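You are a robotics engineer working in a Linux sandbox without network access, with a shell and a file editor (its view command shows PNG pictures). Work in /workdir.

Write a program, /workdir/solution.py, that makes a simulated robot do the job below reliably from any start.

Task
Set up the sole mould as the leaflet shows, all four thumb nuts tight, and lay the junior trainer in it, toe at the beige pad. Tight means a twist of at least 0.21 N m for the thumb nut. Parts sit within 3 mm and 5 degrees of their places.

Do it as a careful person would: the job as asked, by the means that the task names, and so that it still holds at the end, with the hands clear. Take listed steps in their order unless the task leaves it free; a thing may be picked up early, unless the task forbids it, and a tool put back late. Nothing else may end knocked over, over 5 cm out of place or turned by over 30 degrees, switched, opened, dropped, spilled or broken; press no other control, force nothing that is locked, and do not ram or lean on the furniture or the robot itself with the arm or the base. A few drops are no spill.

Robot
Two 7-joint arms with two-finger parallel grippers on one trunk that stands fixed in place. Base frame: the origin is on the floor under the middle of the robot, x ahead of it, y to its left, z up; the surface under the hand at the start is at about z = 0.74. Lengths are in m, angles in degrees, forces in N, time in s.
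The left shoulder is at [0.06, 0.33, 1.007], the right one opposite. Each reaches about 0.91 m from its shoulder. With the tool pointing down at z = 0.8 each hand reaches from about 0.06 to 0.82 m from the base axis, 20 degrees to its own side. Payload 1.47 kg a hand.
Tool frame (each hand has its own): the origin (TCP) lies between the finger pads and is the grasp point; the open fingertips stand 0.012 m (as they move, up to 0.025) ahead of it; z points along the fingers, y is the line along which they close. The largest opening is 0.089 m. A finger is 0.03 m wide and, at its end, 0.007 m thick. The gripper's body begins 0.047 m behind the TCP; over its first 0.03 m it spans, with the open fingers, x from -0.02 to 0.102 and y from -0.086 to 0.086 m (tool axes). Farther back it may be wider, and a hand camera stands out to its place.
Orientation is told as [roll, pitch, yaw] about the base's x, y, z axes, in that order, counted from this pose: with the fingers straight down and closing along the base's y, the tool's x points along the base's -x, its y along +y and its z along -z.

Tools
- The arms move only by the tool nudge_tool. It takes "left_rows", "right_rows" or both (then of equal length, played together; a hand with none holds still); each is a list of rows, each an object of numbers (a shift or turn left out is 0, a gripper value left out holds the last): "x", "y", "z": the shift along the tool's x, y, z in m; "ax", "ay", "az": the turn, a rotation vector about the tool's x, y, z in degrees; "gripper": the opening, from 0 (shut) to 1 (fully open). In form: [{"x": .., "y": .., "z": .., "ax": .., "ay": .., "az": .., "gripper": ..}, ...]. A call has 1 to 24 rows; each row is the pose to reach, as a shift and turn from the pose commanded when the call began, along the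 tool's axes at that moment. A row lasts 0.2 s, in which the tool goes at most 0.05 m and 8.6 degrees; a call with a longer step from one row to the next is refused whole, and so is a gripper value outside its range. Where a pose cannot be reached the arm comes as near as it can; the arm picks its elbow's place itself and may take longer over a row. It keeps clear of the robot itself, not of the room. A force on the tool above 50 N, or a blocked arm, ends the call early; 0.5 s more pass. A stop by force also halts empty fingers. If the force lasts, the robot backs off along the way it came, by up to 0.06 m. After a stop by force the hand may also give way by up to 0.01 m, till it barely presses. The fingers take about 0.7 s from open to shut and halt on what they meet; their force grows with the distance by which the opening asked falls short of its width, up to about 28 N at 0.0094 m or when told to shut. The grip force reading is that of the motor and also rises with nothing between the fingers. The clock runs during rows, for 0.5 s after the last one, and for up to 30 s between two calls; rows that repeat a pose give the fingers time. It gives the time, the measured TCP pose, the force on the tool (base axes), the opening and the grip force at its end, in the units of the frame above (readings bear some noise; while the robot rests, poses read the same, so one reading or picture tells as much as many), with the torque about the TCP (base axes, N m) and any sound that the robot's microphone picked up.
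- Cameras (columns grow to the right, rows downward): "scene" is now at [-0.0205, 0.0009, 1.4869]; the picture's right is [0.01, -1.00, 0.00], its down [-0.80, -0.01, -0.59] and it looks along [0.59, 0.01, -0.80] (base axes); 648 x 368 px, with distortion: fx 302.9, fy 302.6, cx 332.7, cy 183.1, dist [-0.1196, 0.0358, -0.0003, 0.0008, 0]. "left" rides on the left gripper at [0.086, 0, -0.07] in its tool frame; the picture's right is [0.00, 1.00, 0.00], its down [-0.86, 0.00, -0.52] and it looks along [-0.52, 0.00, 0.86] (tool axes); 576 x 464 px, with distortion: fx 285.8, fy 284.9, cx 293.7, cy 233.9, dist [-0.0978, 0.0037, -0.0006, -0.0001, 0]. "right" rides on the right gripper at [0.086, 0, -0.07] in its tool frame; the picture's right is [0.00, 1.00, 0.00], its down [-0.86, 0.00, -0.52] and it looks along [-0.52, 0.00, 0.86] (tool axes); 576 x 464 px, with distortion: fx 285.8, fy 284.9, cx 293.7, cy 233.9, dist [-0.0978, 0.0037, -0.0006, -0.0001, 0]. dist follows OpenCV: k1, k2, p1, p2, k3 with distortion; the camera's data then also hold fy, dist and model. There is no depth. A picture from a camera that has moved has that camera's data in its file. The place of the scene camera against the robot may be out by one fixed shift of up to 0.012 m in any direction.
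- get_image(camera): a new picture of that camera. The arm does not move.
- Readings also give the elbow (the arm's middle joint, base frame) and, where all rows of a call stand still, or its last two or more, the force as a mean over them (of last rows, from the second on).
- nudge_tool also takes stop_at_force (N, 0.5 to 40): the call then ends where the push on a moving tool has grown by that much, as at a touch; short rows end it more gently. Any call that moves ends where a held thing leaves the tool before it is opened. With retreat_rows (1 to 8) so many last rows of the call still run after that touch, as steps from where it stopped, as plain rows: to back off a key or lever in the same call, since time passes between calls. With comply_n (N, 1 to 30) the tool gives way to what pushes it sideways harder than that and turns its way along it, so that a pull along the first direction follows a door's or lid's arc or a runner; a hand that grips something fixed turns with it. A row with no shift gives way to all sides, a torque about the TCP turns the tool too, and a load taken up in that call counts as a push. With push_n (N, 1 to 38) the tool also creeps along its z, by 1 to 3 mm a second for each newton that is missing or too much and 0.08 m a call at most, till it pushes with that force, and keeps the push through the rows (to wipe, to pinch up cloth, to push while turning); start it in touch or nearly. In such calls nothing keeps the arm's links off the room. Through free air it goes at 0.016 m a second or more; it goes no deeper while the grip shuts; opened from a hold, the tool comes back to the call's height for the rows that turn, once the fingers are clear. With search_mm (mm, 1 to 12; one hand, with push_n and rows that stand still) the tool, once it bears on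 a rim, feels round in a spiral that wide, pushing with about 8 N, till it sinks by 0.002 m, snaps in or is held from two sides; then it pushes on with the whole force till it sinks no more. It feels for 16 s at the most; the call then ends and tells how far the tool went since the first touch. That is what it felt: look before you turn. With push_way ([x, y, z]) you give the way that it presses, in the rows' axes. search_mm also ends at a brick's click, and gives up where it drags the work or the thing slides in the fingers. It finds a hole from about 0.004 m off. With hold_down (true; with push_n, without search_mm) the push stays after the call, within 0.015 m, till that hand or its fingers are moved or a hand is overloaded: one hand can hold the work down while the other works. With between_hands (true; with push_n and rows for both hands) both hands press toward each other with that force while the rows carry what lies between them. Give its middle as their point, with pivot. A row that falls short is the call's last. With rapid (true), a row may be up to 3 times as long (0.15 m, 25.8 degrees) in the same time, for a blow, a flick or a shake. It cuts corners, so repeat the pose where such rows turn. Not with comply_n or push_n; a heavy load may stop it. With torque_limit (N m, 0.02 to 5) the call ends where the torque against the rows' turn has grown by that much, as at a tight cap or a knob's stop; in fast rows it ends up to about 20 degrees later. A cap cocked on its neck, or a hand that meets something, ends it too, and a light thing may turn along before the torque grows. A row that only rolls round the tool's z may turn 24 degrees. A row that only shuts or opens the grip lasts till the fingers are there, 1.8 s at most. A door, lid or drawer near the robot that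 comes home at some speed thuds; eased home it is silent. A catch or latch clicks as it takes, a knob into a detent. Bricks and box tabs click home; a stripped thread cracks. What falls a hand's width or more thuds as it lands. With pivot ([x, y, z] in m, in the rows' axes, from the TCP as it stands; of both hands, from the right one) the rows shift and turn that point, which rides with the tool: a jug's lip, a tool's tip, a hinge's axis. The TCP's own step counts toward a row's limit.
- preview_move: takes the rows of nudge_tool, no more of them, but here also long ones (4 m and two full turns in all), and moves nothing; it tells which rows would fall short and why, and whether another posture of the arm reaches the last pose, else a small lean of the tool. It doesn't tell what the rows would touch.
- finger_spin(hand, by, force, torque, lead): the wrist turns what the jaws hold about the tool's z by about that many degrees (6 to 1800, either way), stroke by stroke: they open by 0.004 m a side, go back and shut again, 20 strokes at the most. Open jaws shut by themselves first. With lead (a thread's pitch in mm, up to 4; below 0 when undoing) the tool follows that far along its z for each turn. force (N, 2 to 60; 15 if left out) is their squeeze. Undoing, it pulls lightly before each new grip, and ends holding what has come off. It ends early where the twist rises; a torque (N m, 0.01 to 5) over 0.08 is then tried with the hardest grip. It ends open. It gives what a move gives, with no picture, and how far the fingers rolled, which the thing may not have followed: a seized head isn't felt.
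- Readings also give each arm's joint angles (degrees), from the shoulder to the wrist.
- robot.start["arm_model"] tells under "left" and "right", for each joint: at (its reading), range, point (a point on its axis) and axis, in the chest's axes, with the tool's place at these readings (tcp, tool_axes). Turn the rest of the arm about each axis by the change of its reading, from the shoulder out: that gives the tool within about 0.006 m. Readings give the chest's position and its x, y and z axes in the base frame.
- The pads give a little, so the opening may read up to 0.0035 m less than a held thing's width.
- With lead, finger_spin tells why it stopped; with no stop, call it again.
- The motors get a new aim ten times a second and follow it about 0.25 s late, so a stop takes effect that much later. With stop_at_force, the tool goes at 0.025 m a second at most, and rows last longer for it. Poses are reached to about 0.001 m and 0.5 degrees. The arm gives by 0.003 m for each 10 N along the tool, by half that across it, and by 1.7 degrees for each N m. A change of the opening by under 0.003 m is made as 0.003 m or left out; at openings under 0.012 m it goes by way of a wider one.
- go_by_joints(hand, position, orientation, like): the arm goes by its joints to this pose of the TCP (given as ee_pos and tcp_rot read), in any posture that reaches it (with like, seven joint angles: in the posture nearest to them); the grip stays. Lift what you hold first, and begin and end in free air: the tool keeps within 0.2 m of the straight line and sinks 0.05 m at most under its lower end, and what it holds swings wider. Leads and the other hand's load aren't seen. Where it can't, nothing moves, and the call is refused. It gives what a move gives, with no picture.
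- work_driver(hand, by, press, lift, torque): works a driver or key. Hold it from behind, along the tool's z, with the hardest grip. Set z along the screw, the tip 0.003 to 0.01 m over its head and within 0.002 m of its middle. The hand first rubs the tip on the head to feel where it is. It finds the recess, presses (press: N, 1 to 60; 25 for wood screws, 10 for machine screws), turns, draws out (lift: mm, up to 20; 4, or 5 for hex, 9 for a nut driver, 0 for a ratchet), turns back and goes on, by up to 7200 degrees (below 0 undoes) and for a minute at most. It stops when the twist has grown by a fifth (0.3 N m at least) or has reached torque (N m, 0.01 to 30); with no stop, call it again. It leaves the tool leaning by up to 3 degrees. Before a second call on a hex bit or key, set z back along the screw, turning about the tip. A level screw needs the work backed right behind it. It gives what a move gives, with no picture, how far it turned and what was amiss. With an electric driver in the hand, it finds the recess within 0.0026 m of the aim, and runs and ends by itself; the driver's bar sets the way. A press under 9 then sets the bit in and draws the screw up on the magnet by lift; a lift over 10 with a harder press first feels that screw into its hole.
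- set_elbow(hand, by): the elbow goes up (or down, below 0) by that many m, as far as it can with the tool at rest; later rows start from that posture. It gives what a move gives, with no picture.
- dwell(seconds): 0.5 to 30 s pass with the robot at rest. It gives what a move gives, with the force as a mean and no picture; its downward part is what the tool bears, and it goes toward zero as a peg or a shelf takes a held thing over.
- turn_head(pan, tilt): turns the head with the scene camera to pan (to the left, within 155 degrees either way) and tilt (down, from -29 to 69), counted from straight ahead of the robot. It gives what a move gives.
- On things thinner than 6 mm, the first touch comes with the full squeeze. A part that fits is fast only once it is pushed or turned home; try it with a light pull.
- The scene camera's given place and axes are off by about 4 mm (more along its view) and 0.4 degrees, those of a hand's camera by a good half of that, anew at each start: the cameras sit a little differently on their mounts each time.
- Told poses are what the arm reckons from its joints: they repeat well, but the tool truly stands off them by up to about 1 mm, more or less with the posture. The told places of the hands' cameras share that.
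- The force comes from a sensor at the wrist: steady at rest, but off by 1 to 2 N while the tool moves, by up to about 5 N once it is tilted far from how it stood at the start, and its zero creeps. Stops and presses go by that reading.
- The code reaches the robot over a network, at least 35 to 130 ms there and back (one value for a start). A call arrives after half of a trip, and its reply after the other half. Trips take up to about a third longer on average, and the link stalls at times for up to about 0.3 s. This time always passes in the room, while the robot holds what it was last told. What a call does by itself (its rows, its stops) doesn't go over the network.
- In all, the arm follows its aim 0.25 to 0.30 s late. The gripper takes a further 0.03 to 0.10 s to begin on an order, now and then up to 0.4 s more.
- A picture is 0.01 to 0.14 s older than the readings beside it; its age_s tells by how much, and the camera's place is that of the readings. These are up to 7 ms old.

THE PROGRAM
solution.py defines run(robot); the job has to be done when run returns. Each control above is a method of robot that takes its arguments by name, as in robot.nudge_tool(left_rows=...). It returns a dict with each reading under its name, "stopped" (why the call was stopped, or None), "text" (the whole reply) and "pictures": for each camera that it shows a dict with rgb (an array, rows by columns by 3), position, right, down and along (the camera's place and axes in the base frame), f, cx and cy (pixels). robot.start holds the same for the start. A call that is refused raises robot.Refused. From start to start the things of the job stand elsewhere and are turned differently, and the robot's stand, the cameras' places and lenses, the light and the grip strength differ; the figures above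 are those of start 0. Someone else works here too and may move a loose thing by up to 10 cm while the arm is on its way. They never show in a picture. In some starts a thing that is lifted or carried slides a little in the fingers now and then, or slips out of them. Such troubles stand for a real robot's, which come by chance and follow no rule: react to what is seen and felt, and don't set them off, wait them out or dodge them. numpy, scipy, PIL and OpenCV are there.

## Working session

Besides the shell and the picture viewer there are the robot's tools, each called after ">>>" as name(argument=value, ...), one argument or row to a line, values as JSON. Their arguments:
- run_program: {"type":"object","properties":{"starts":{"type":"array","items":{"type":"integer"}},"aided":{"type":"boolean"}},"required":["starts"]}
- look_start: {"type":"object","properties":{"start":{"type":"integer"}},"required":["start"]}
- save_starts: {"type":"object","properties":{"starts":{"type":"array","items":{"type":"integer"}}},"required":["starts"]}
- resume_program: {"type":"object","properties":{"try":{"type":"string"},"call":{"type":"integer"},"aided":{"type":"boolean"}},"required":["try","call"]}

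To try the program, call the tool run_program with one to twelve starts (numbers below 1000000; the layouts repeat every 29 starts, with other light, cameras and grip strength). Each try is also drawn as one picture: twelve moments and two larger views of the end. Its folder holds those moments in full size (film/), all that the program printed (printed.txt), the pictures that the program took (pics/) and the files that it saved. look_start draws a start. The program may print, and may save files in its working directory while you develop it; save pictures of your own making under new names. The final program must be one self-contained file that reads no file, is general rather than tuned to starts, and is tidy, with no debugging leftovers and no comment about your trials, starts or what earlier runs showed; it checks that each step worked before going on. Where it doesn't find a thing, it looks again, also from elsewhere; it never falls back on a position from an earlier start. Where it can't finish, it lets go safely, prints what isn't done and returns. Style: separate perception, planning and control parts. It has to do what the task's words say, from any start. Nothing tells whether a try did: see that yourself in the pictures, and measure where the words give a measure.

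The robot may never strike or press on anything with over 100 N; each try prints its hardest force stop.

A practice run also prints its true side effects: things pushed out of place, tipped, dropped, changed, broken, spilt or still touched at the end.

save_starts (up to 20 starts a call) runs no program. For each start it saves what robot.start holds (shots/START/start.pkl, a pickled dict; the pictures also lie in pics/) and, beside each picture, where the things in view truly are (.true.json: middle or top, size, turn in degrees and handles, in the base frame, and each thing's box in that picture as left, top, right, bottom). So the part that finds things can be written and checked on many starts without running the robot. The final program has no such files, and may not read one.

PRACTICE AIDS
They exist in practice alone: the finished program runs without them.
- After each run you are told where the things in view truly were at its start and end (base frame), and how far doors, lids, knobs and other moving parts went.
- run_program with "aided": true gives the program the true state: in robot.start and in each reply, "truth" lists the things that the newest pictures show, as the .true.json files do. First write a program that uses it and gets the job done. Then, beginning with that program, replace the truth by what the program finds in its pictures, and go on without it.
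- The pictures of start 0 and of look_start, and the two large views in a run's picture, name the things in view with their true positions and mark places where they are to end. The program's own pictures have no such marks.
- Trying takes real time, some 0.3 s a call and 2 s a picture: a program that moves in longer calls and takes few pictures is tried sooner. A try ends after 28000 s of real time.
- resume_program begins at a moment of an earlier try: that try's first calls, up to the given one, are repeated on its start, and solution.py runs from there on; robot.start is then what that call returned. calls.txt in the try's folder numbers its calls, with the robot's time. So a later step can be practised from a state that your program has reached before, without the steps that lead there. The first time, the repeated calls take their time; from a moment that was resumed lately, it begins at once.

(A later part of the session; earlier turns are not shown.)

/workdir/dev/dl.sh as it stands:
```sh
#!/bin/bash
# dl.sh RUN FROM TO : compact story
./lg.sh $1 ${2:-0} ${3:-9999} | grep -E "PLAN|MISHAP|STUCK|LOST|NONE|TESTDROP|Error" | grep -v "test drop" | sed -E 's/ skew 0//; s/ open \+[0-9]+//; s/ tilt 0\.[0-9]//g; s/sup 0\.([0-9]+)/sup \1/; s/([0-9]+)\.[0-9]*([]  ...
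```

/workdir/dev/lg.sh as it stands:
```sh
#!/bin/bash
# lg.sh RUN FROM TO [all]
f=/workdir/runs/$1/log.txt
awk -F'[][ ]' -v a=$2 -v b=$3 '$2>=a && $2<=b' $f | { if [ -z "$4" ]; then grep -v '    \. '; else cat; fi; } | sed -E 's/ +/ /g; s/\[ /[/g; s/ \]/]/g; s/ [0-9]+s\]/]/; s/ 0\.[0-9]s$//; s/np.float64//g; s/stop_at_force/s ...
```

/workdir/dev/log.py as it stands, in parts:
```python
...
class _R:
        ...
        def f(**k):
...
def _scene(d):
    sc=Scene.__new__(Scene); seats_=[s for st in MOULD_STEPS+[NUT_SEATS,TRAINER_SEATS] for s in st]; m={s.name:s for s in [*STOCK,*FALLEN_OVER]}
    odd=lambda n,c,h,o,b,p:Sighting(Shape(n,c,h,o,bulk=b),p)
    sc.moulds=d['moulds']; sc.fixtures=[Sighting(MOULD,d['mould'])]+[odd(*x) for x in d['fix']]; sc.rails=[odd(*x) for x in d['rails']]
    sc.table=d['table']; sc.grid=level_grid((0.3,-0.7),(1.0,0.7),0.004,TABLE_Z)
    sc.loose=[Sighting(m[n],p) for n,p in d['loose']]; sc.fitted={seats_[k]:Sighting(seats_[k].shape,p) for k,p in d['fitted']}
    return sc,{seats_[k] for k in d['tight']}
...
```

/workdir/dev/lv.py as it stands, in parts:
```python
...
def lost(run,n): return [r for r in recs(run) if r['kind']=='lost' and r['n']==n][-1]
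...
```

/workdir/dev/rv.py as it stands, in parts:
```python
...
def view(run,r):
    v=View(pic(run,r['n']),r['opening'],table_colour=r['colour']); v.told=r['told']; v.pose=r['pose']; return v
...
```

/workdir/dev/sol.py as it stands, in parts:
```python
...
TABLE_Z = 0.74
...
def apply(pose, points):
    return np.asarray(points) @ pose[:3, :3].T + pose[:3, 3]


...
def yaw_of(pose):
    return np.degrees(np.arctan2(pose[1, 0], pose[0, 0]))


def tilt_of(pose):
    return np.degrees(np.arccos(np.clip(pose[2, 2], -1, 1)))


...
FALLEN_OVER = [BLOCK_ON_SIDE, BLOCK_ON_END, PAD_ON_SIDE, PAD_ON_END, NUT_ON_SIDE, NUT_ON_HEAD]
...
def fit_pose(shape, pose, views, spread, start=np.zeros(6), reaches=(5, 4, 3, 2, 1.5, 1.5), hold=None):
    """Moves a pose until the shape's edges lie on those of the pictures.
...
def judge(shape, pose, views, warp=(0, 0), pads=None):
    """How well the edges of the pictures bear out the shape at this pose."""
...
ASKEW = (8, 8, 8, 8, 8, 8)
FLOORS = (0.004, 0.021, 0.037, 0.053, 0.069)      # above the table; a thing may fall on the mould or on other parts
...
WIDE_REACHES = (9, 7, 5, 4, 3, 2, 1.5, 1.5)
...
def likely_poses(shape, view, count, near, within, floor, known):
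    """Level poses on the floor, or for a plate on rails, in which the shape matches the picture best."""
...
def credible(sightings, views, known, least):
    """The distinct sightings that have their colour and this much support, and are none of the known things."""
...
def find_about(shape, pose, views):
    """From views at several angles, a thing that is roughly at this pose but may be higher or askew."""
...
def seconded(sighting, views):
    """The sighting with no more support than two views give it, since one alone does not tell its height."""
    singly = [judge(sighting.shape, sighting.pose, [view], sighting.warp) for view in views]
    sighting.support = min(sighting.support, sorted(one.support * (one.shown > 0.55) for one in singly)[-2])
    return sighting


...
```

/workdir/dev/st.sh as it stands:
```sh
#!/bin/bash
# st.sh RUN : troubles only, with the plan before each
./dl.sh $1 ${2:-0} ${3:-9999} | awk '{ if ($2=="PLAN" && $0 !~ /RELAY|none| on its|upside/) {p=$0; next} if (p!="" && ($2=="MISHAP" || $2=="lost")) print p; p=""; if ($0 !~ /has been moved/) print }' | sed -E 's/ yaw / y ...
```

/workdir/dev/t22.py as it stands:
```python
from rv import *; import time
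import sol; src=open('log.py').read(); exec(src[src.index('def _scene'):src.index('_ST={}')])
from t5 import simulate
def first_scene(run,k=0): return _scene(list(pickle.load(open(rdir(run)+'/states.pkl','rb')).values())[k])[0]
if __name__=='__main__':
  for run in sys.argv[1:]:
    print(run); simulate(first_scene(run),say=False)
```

```bash
cd /workdir/dev; for a in 024_start4:235:241 024_start4:395:400 024_start4:415:419 024_start4:436:440 024_start4:506:510 024_start18:194:198 024_start18:421:425 024_start19:170:174 024_start10:268:275; do IFS=: read r f t <<< "$a"; echo == $r $t; W=400 ./lg.sh $r $f $t all | grep -E "^\[[0-9]+\] \. " | tail -3 | sed -E 's/T \[[^]]*\]//; s/j \[[^]]*\]//; s/\((left|right) hand\)//; s/the held thing left the tool.*/LEFT/; s/\{.saf.: 4.5\}/saf/' | cut -c1-130; done; W=190 ./st.sh 024_start4 255 700 | cut -c1-100
```

```text
== 024_start4 241
[239] . r 1 [688.6 -148.1 765.5] F [-0.2, 0.2, -0.3]  w 0.03 23.9  
[240] . r 4 [689. -148.3 805.3] F [-0.4, 0.4, -2.5]  w 0.03 23.8  
[241] . r 8 [644.6 -117.9 834.] F [-0.3, 0.3, -0.3]  w 0.0 17.2  STOP stopped in row 4 : LEFT
== 024_start4 400
[398] . r 1 [686.8 -334.3 768.9] F [0.2, 0.5, 0.4]  w 0.0272 23.8  
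[399] . r 4 [686.2 -333.8 808.9] F [-0.2, 0.4, -1.4]  w 0.0272 23.8  
[400] . r 17 [592.1 -208.4 828.] F [-0.1, 0.3, -0.6]  w 0.0 19.2  STOP stopped in row 7 : LEFT
== 024_start4 419
[417] . r 1 [667.1 -314.7 767.6] F [-0.3, 0.5, 0.0]  w 0.0272 24.2  
[418] . r 4 [666.5 -315.1 807.5] F [-0.5, 0.9, -1.1]  w 0.0272 24.0  
[419] . r 19 [625.4 -310.7 815.] F [-0.4, 0.9, -0.7]  w 0.0 19.5  STOP stopped in row 10 : LEFT
== 024_start4 440
[438] . l 1 [535.2 -218.3 770.] F [-0.4, -0.1, -0.1]  w 0.0267 23.6  
[439] . l 4 [534.9 -217.5 809.8] F [-0.1, -0.2, -1.0]  w 0.0267 24.3  
[440] . l 24 [543.5 -270.3 837.3] F [0.2, -0.2, -0.1]  w 0.0 18.6  STOP stopped in row 18 : LEFT
== 024_start4 510
[508] . r 7 saf [685.6 -257.8 769.] F [0.1, 0.7, -0.8]  w 0.0428 0.0  
[509] . r 1 [685.5 -257.9 769.4] F [0.1, 0.7, -1.0]  w 0.0272 23.5  
[510] . r 4 [685.8 -257.9 810.] F [0.2, 1.1, -1.3]  w 0.0 19.7  STOP stopped in row 4 : LEFT
== 024_start18 198
[196] . l 1 [807.3 314.2 780.6] F [0.6, 1.1, 0.0]  w 0.034 20.3  
[197] . l 4 [807.4 314.5 820.2] F [0.5, 0.9, -1.5]  w 0.034 20.7  
[198] . l 19 [691.8 257.6 836.2] F [0.5, 0.8, -0.4]  w 0.0 16.4  STOP stopped in row 8 : LEFT
== 024_start18 425
[423] . l 5 saf [390.5 341.8 768.6] F [0.3, 0.8, 0.0]  w 0.0707 0.0  
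[424] . l 1 [390.3 341.8 768.7] F [0.6, 0.7, 0.0]  w 0.0556 20.8  
[425] . l 4 [390.3 341.9 809.] F [0.2, 0.9, -0.2]  w 0.0 16.5  STOP stopped in row 4 : LEFT
== 024_start19 174
[172] . l 6 saf [839.9 290. 779.3] F [0.2, 0.5, 0.5]  w 0.049 0.1  
[173] . l 1 [840.1 290.2 779.8] F [-0.1, 0.3, 0.4]  w 0.0338 27.6  
[174] . l 4 [839.7 290.2 819.1] F [-0.1, 0.0, 0.0]  w 0.0 22.0  STOP stopped in row 4 : LEFT
== 024_start10 275
[273] . r 4 [441.9 67.3 843.4] F [0.3, -0.3, -1.4]  w 0.0197 23.8  
[274] . r 1 [441.9 67.3 843.] F [0.3, -0.4, -1.3]  w 0.0197 23.5  
[275] . r 11 [580.5 -87.5 804.3] F [-5.3, -2.6, 21.0]  w 0.0173 23.9  
[270] PLAN none cover
[270] PLAN none cover
[270] STUCK no hand can take the cover
[349] DROP toe clamp plate at [607 268 807]
[358] ? toe clamp plate [594 342 750] y-67 tilt 8 sup 99 Δ [-0 0 0] 0 tilt 9
[390] PLAN nut r L 0 c0 [687 -332 739] y-0 >[407 40 812]
[400] !r arm did not get through (stopped in row 7 (right hand): the held thing l the tool; the comm
[409] ? nut upside down [673 -328 739] y0 sup 92
[409] PLAN nut upside down r L 55 c7 [673 -328 739] y0 >[560 -295 753] tilt 89 RELAY
[419] !r arm did not get through (stopped in row 10 (right hand): the held thing l the tool; the com
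[428] ? nut upside down [545 -217 739] y-1 sup 91 Δ [-140 40 -0] 153 tilt 0
[428] PLAN nut upside down l L -32 c3 [545 -217 739] y-1 >[577 -300 753] tilt 90 RELAY
[440] !l arm did not get through (stopped in row 18 (left hand): the held thing left the tool; the c
[451] ? nut upside down [555 -267 739] y-1 sup 87 Δ [-130 -9 -0] 152 tilt 0
[451] PLAN nut upside down r L -40 c3 [555 -267 739] y-1 >[563 -232 753] tilt 90 RELAY
[468] PLAN nut on its side r L -32 c2 [566 -239 739] y30 >[574 -311 748] tilt 90 RELAY
[502] PLAN nut r L 0 c0 [683 -256 739] y-10 >[407 40 812]
[510] !nut did not come up
[519] ? nut [683 -262 739] y-0 sup 100 Δ [0 0 -0] 126 tilt 0
[519] PLAN nut r L 0 c0 [683 -262 739] y-0 >[407 40 812]
[527] !nut did not come up
[537] ? nut [688 -257 739] y0 sup 100 Δ [0 0 -0] 157 tilt 0
[564] DROP nut at [692 -181 803]
[574] ? nut upside down [752 -269 739] y1 sup 88 Δ [0 0 -0] 59 tilt 180
[574] PLAN nut upside down r L 55 c6 [752 -269 739] y1 >[559 -299 753] tilt 89 RELAY
[587] rest nut on its side NONE goal Δ [0 -4 -0] 179 tilt 90
[593] ? nut on its side [568 -295 739] y90 sup 91 Δ [0 -0 -0] -180 tilt 90
[593] PLAN nut on its side l L -40 c4 [568 -295 739] y90 >[568 -313 749] tilt 90 RELAY
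[600] lost ['nut on its side']
[608] ? nut on its side [568 -295 739] y89 sup 92 Δ [0 -0 -0] 179 tilt 90
[608] PLAN nut on its side l L -40 c4 [568 -295 739] y89 >[568 -313 749] tilt 90 RELAY
```

```bash
cd /workdir/dev; grep -h "LOST? junior" ../runs/024_start{5,11}/log.txt | cut -c1-90; NEAR=1 H=0.13 SZ=250 ./py lv.py 024_start2:59 024_start11:228 024_start5:166 024_start21:188 024_start7:254 024_start19:335
```

```text
[1422 2807s]   LOST? junior trainer junior trainer [ 590.85 -543.19  740.31] yaw -44.6 til
[1448 2872s]   LOST? junior trainer not found near [553.49 -89.33 740.  ] 90.6s
[1457 2927s]   LOST? junior trainer not found near [450.   0. 740.] 44.4s
[1464 2975s]   LOST? junior trainer not found near [ 450. -270.  740.] 9.4s
[693 1649s]   LOST? junior trainer not found near [554.6    9.16 740.  ] 10.7s
[700 1679s]   LOST? junior trainer not found near [450.   0. 740.] 1.9s
[707 1700s]   LOST? junior trainer not found near [760.   0. 740.] 10.2s
```

View /workdir/tmp/a.png

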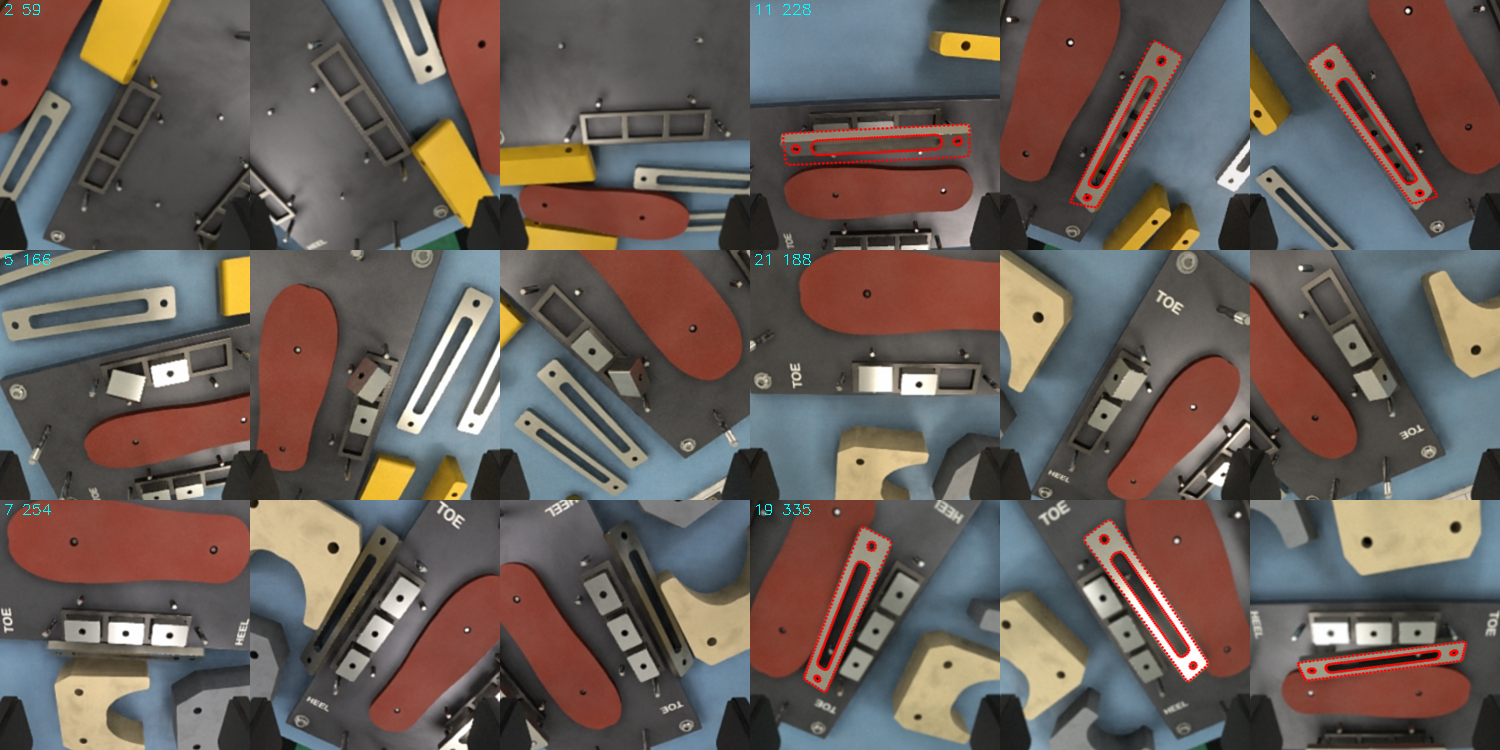

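```bash
cd /workdir/dev; cat t33.py; cat > dbg.py <<'E'
from lv import *; from t22 import _scene
for a in sys.argv[1:]:
    run,n=a.split(':'); r=lost(run,int(n)); V=[view(run,v) for v in r['views']]; known=_scene(r['state'])[0].things; kind=SH[r['shape']]
    print(run,n,r['near'],{(tuple(np.round(np.array(t['centre'])*1000).astype(int).tolist()),t.get('yaw'),t.get('tilt')) for v in r['views'] for t in v['truth'] or [] if t['name'].endswith(r['shape']) and np.linalg.norm(t['centre']-r['near'])<0.2 and not any(np.linalg.norm(apply(k.pose,k.shape.middle)-t['centre'])<0.005 for k in known)})
    for shape in [kind]+[s for s in FALLEN_OVER if s.kind is kind]:
        P=[p for v in V for f in FLOORS for p in likely_poses(shape,v,1,r['near'],0.25,TABLE_Z+f,known)]
        R=[fit_pose(shape,p,V,ASKEW,reaches=WIDE_REACHES) for p in P]; R=[s for s in R if credible([s],V,known,0)]; R.sort(key=lambda s:-s.support)
        print(' ',shape.name,len(P))
        for s in R[:3]:
            a=s.support; b=seconded(s,V).support; f=find_about(shape,s.pose,V)
            print('     ',(s.place*1000).round(),round(yaw_of(s.pose)),round(tilt_of(s.pose)),'%.2f %.2f'%(a,b),'->',(apply(f.pose,shape.middle)*1000).round(),round(yaw_of(f.pose)),round(tilt_of(f.pose)),'%.2f'%f.support,['%.2f/%.1f'%(j.support,j.shown) for j in (judge(shape,f.pose,[v],f.warp) for v in V)],bool(credible([f],V,known,0)))
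E
(./py dbg.py 024_start5:1448 024_start2:59 > /tmp/a0.txt 2>&1 & ./py dbg.py 024_start5:166 024_start21:188 024_start11:228 > /tmp/a1.txt 2>&1; wait); cat /tmp/a0.txt /tmp/a1.txt | tr -d "'" | cut -c1-150
```

```text
from t22 import *; from t22 import _scene
run=sys.argv[1]; n=int(sys.argv[2]); name=sys.argv[3]
ST=pickle.load(open(rdir(run)+'/states.pkl','rb')); k=max(x for x in ST if x<=n); sc=_scene(ST[k])[0]
T=[t for t in sc.loose if t.shape.name==name]
for t in T:
    print(k,t.place*1000,yaw_of(t.pose),tilt_of(t.pose))
    for hand in HANDS:
        rows=[]
        for g in grips(t.shape):
            for P in t.shape.alike(t.pose):
                tool=P@g.approach; s=strain(hand,tool[None],LIFT)[0]
                if np.isfinite(s):
                    pts=apply(raised(tool,t.shape.give*MM),gripper_points(g.width+.007))
                    rm=[(round(room_for(pts,[o]),1),o.shape.name) for o in sc.obstacles()]
                    rows.append((min(rm),round(g.cost,1),g.lean,g.skew,(g.pose[:2,3]*1000).round().tolist()))
        print(hand,len(rows)); [print('  ',r) for r in sorted(rows,reverse=True)[:5]]
im=np.full((700,1400,3),255,np.uint8); im[sc.table.T[::-1,::-1].repeat(4,0).repeat(4,1)[:700,:1400]]=(250,230,210)
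for o in sc.obstacles():
    for ol,top in o.shape.bulk:
        P=apply(o.pose,at_height(ol*MM,0)); cv2.polylines(im,[np.column_stack([700-P[:,1]*1000,1000-P[:,0]*1000]).astype(np.int32)],True,(0,0,255) if o in T else (0,0,0))
cv2.imwrite('/workdir/tmp/a.png',cv2.resize(im,None,fx=.7,fy=.7,interpolation=cv2.INTER_AREA))
024_start5 1448 [ 0.55 -0.09  0.74] {((553, -89, 819), -90.0, 0)}
  junior trainer 18
      [550. -78. 776.] -94 6 0.57 0.56 -> [553. -88. 819.] -91 0 0.83 [0.85/1.0, 0.81/1.0, 0.85/1.0] False
      [565. -80. 777.] -86 1 0.53 0.51 -> [564. -81. 828.] -87 3 0.56 [0.55/1.0, 0.61/1.0, 0.54/1.0] True
      [552. -87. 793.] -98 1 0.45 0.43 -> [543. -77. 833.] -102 16 0.50 [0.36/0.8, 0.35/1.0, 0.77/1.0] True
024_start2 59 [0.54 0.03 0.74] {((501, -90, 751), -99.0, 4)}
  sole pad 30
      [511. -82. 757.] -100 3 0.24 0.15 -> [501. -90. 751.] -99 4 0.98 [1.00/0.9, 0.99/1.0, 0.95/0.9] False
      [506. -82. 777.] -100 10 0.24 0.24 -> [501. -90. 751.] -99 4 0.98 [1.00/0.9, 0.99/1.0, 0.95/0.9] False
      [506. -76. 792.] -97 8 0.23 0.23 -> [506. -76. 792.] -98 3 0.25 [0.31/0.9, 0.32/0.9, 0.05/0.7] True
024_start5 166 [ 0.6  -0.17  0.74] {((598, -164, 777), 91.0, 58)}
  wall block 45
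      [ 576. -288.  801.] 91 7 0.49 0.00 -> [ 576. -290.  810.] 91 6 0.50 [0.57/1.0, 0.00/0.1, 0.00/0.0] True
      [593. -51. 793.] 89 7 0.44 0.39 -> [593. -50. 804.] 88 8 0.46 [0.73/1.0, 0.42/1.0, 0.22/1.0] True
      [557. -51. 793.] 88 7 0.44 0.44 -> [557. -49. 805.] 88 8 0.44 [0.69/1.0, 0.45/1.0, 0.19/1.0] True
  wall block on its side 45
      [ 546. -164.  784.] 85 14 0.57 0.57 -> [ 548. -165.  794.] 87 11 0.63 [0.41/1.0, 0.59/1.0, 0.89/1.0] True
      [ 576. -288.  809.] 91 0 0.56 0.00 -> [ 575. -288.  813.] 90 18 0.66 [0.75/1.0, 0.00/0.1, 0.00/0.0] True
      [ 591. -280.  765.] 93 6 0.51 0.41 -> [ 591. -279.  776.] 93 6 0.50 [0.25/1.0, 0.84/1.0, 0.42/1.0] True
  wall block on its end 45
      [ 570. -291.  787.] 91 1 0.72 0.00 -> [ 570. -292.  802.] 91 1 0.75 [0.75/1.0, 0.00/0.0, 0.00/0.0] True
      [ 568. -292.  771.] 1 3 0.66 0.00 -> [ 568. -293.  787.] 1 3 0.62 [0.72/1.0, 0.00/0.1, 0.00/0.0] True
      [ 569. -300.  756.] 2 8 0.50 0.06 -> [ 568. -299.  774.] 3 10 0.50 [0.75/1.0, 0.06/0.6, 0.54/0.5] True
024_start21 188 [ 0.6  -0.01  0.74] {((597, -9, 773), -90.0, 60)}
  wall block 45
      [ 698. -271.  743.] 3 7 0.77 0.00 -> [ 698. -274.  753.] 4 7 0.81 [0.00/0.0, 0.81/1.0, 0.00/0.0] True
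      [ 745. -229.  757.] 167 4 0.74 0.00 -> [ 750. -235.  765.] 167 3 0.86 [0.00/0.0, 0.23/0.3, 0.99/1.0] True
      [ 551. -193.  808.] 90 3 0.63 0.00 -> [ 553. -193.  817.] 92 12 0.71 [0.00/0.0, 0.00/0.0, 0.71/1.0] True
  wall block on its side 45
      [ 551. -242.  774.] 94 2 0.91 0.00 -> [ 551. -244.  784.] 94 2 0.91 [0.00/0.0, 0.00/0.0, 0.91/1.0] True
      [ 549. -215.  794.] 94 3 0.91 0.00 -> [ 549. -215.  805.] 95 3 0.92 [0.00/0.0, 0.00/0.0, 0.92/1.0] True
      [ 687. -216.  789.] 93 2 0.82 0.00 -> [ 687. -216.  800.] 93 1 0.82 [0.00/0.0, 0.84/1.0, 0.67/0.1] True
  wall block on its end 45
      [ 545. -244.  762.] 2 1 0.93 0.00 -> [ 545. -243.  779.] 3 1 0.95 [0.00/0.0, 0.00/0.0, 0.95/1.0] True
      [ 543. -227.  774.] 2 1 0.92 0.00 -> [ 544. -230.  788.] 2 1 0.95 [0.00/0.0, 0.00/0.0, 0.95/1.0] True
      [ 697. -255.  748.] 5 4 0.87 0.00 -> [ 696. -250.  769.] 4 3 0.87 [0.00/0.0, 0.87/1.0, 0.00/0.0] True
024_start11 228 [ 0.55 -0.07  0.74] set()
  slotted cover 31
      [554. -63. 788.] 91 16 0.71 0.71 -> [554. -65. 792.] 91 16 0.72 [0.65/1.0, 0.79/1.0, 0.71/1.0] True
      [554. -63. 788.] 91 16 0.70 0.70 -> [554. -65. 792.] 91 16 0.72 [0.65/1.0, 0.79/1.0, 0.73/1.0] True
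      [542. -63. 788.] 91 16 0.64 0.64 -> [542. -65. 792.] 91 17 0.65 [0.65/1.0, 0.68/1.0, 0.62/1.0] True
```

```bash
cd /workdir/dev; ls; wc -l parts/*.py; cat build.py; cat drop.py; cat skip.py; cat x_pd.py
```

```text
al.py
ba.py
build.py
colours.py
cv_.py
dbg.py
dl.sh
drop.py
drops.py
ed.py
exp1.py
exp2.py
fitbase.py
fitparts.py
fitpins.py
fv.py
lg.sh
lib0.py
lib1.py
log.py
lv.py
mkres.py
mock.py
mont.py
only_survey.py
orth.py
ov.py
parts
parts_021
parts_023
py
refine.py
res.py
rm.py
rv.py
skip.py
sol.py
st.sh
t1.py
t10.py
t11.py
t12.py
t13.py
t14.py
t15.py
t16.py
t17.py
t18.py
t19.py
t2.py
t20.py
t21.py
t22.py
t23.py
t3.py
t30.py
t31.py
t32.py
t33.py
t4.py
t40.py
t41.py
t42.py
t43.py
t44.py
t5.py
t6.py
t7.py
t8.py
t9.py
t_det.py
t_shoe.py
truth.py
up.py
x_few.py
x_grip.py
x_nut.py
x_pd.py
x_tr.py
   115 parts/a_geometry.py
   380 parts/b_models.py
   622 parts/c_perception.py
   102 parts/d_kin.py
   318 parts/e_planner.py
   275 parts/f_control.py
   268 parts/g_job.py
  2080 total
import glob,sys
src=''.join(open(f).read() for f in sorted(glob.glob('/workdir/dev/parts/*.py')))
open('/workdir/dev/sol.py','w').write(src.rstrip()+'\n')
if len(sys.argv)>1:
    extra=''.join('\n\n'+open('/workdir/dev/'+f).read() for f in sys.argv[1:] if f!='final')
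    open('/workdir/solution.py','w').write(src.rstrip()+'\n'+extra)
# dev: lets things go in mid-carry to practise the recovery
_MOST=45; _LONG=1500; _PD=globals().get('_PD',0.5); _DONE={}; _RNG=[]
STATIONS_ALL=STATIONS
_search=Job.search
def _search2(self,kind,last_seen=None):
    global STATIONS
    STATIONS=sorted(STATIONS_ALL,key=lambda s:np.linalg.norm(s-last_seen.place))[:2] if last_seen else STATIONS_ALL
    _search(self,kind,last_seen)
Job.search=_search2
_travel=Arm.travel
def _travel2(self,goal,points,obstacles,opening=None):
    job=_S['job']; load=job.load
    if not _RNG: _RNG.append(np.random.default_rng(int(abs(self.robot.start['left_ee_pos'][1])*1e4)+globals().get('_SEED',0)))
    if load and load.plan.seat.entry and _DONE.get(load.plan.seat.shape,-1)<len(job.scene.fitted):
        _DONE[load.plan.seat.shape]=len(job.scene.fitted)
        if _RNG[0].random()<_PD:
            rows=route(self.hand,self.aim,goal,self.roll,points,obstacles); k=int(_RNG[0].integers(0,len(rows)))*int(_RNG[0].random()>0.3)
            rows=(rows+rows[-1:]*3)[:k+4]
            if len(rows)>24: self.follow(rows[:-20]); rows=rows[-20:]
            self.follow(rows,[0]*(len(rows)-4)+[load.width+0.012]*4); self.grip(load.width+0.012); self.slide(raised(self.aim,0.03),0.015)
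            L('TESTDROP',load.shape.name,'at',(rows[-3]@load.hold)[:3,3]*1000)
            if load.shape.top>0.03: self.slide(raised(self.aim,0.03),0.015)
            raise Mishap('--- test drop')
    _travel(self,goal,points,obstacles,opening)
Arm.travel=_travel2
Job.tighten=lambda self,seat:None
# dev: skip a step that fails so that later ones are seen
_fill=Job.fill
def _fill2(self,step):
    try: _fill(self,step)
    except Stuck as e: L('STUCK',e); print('STUCK',e)
Job.fill=_fill2
_PD=0.35
```

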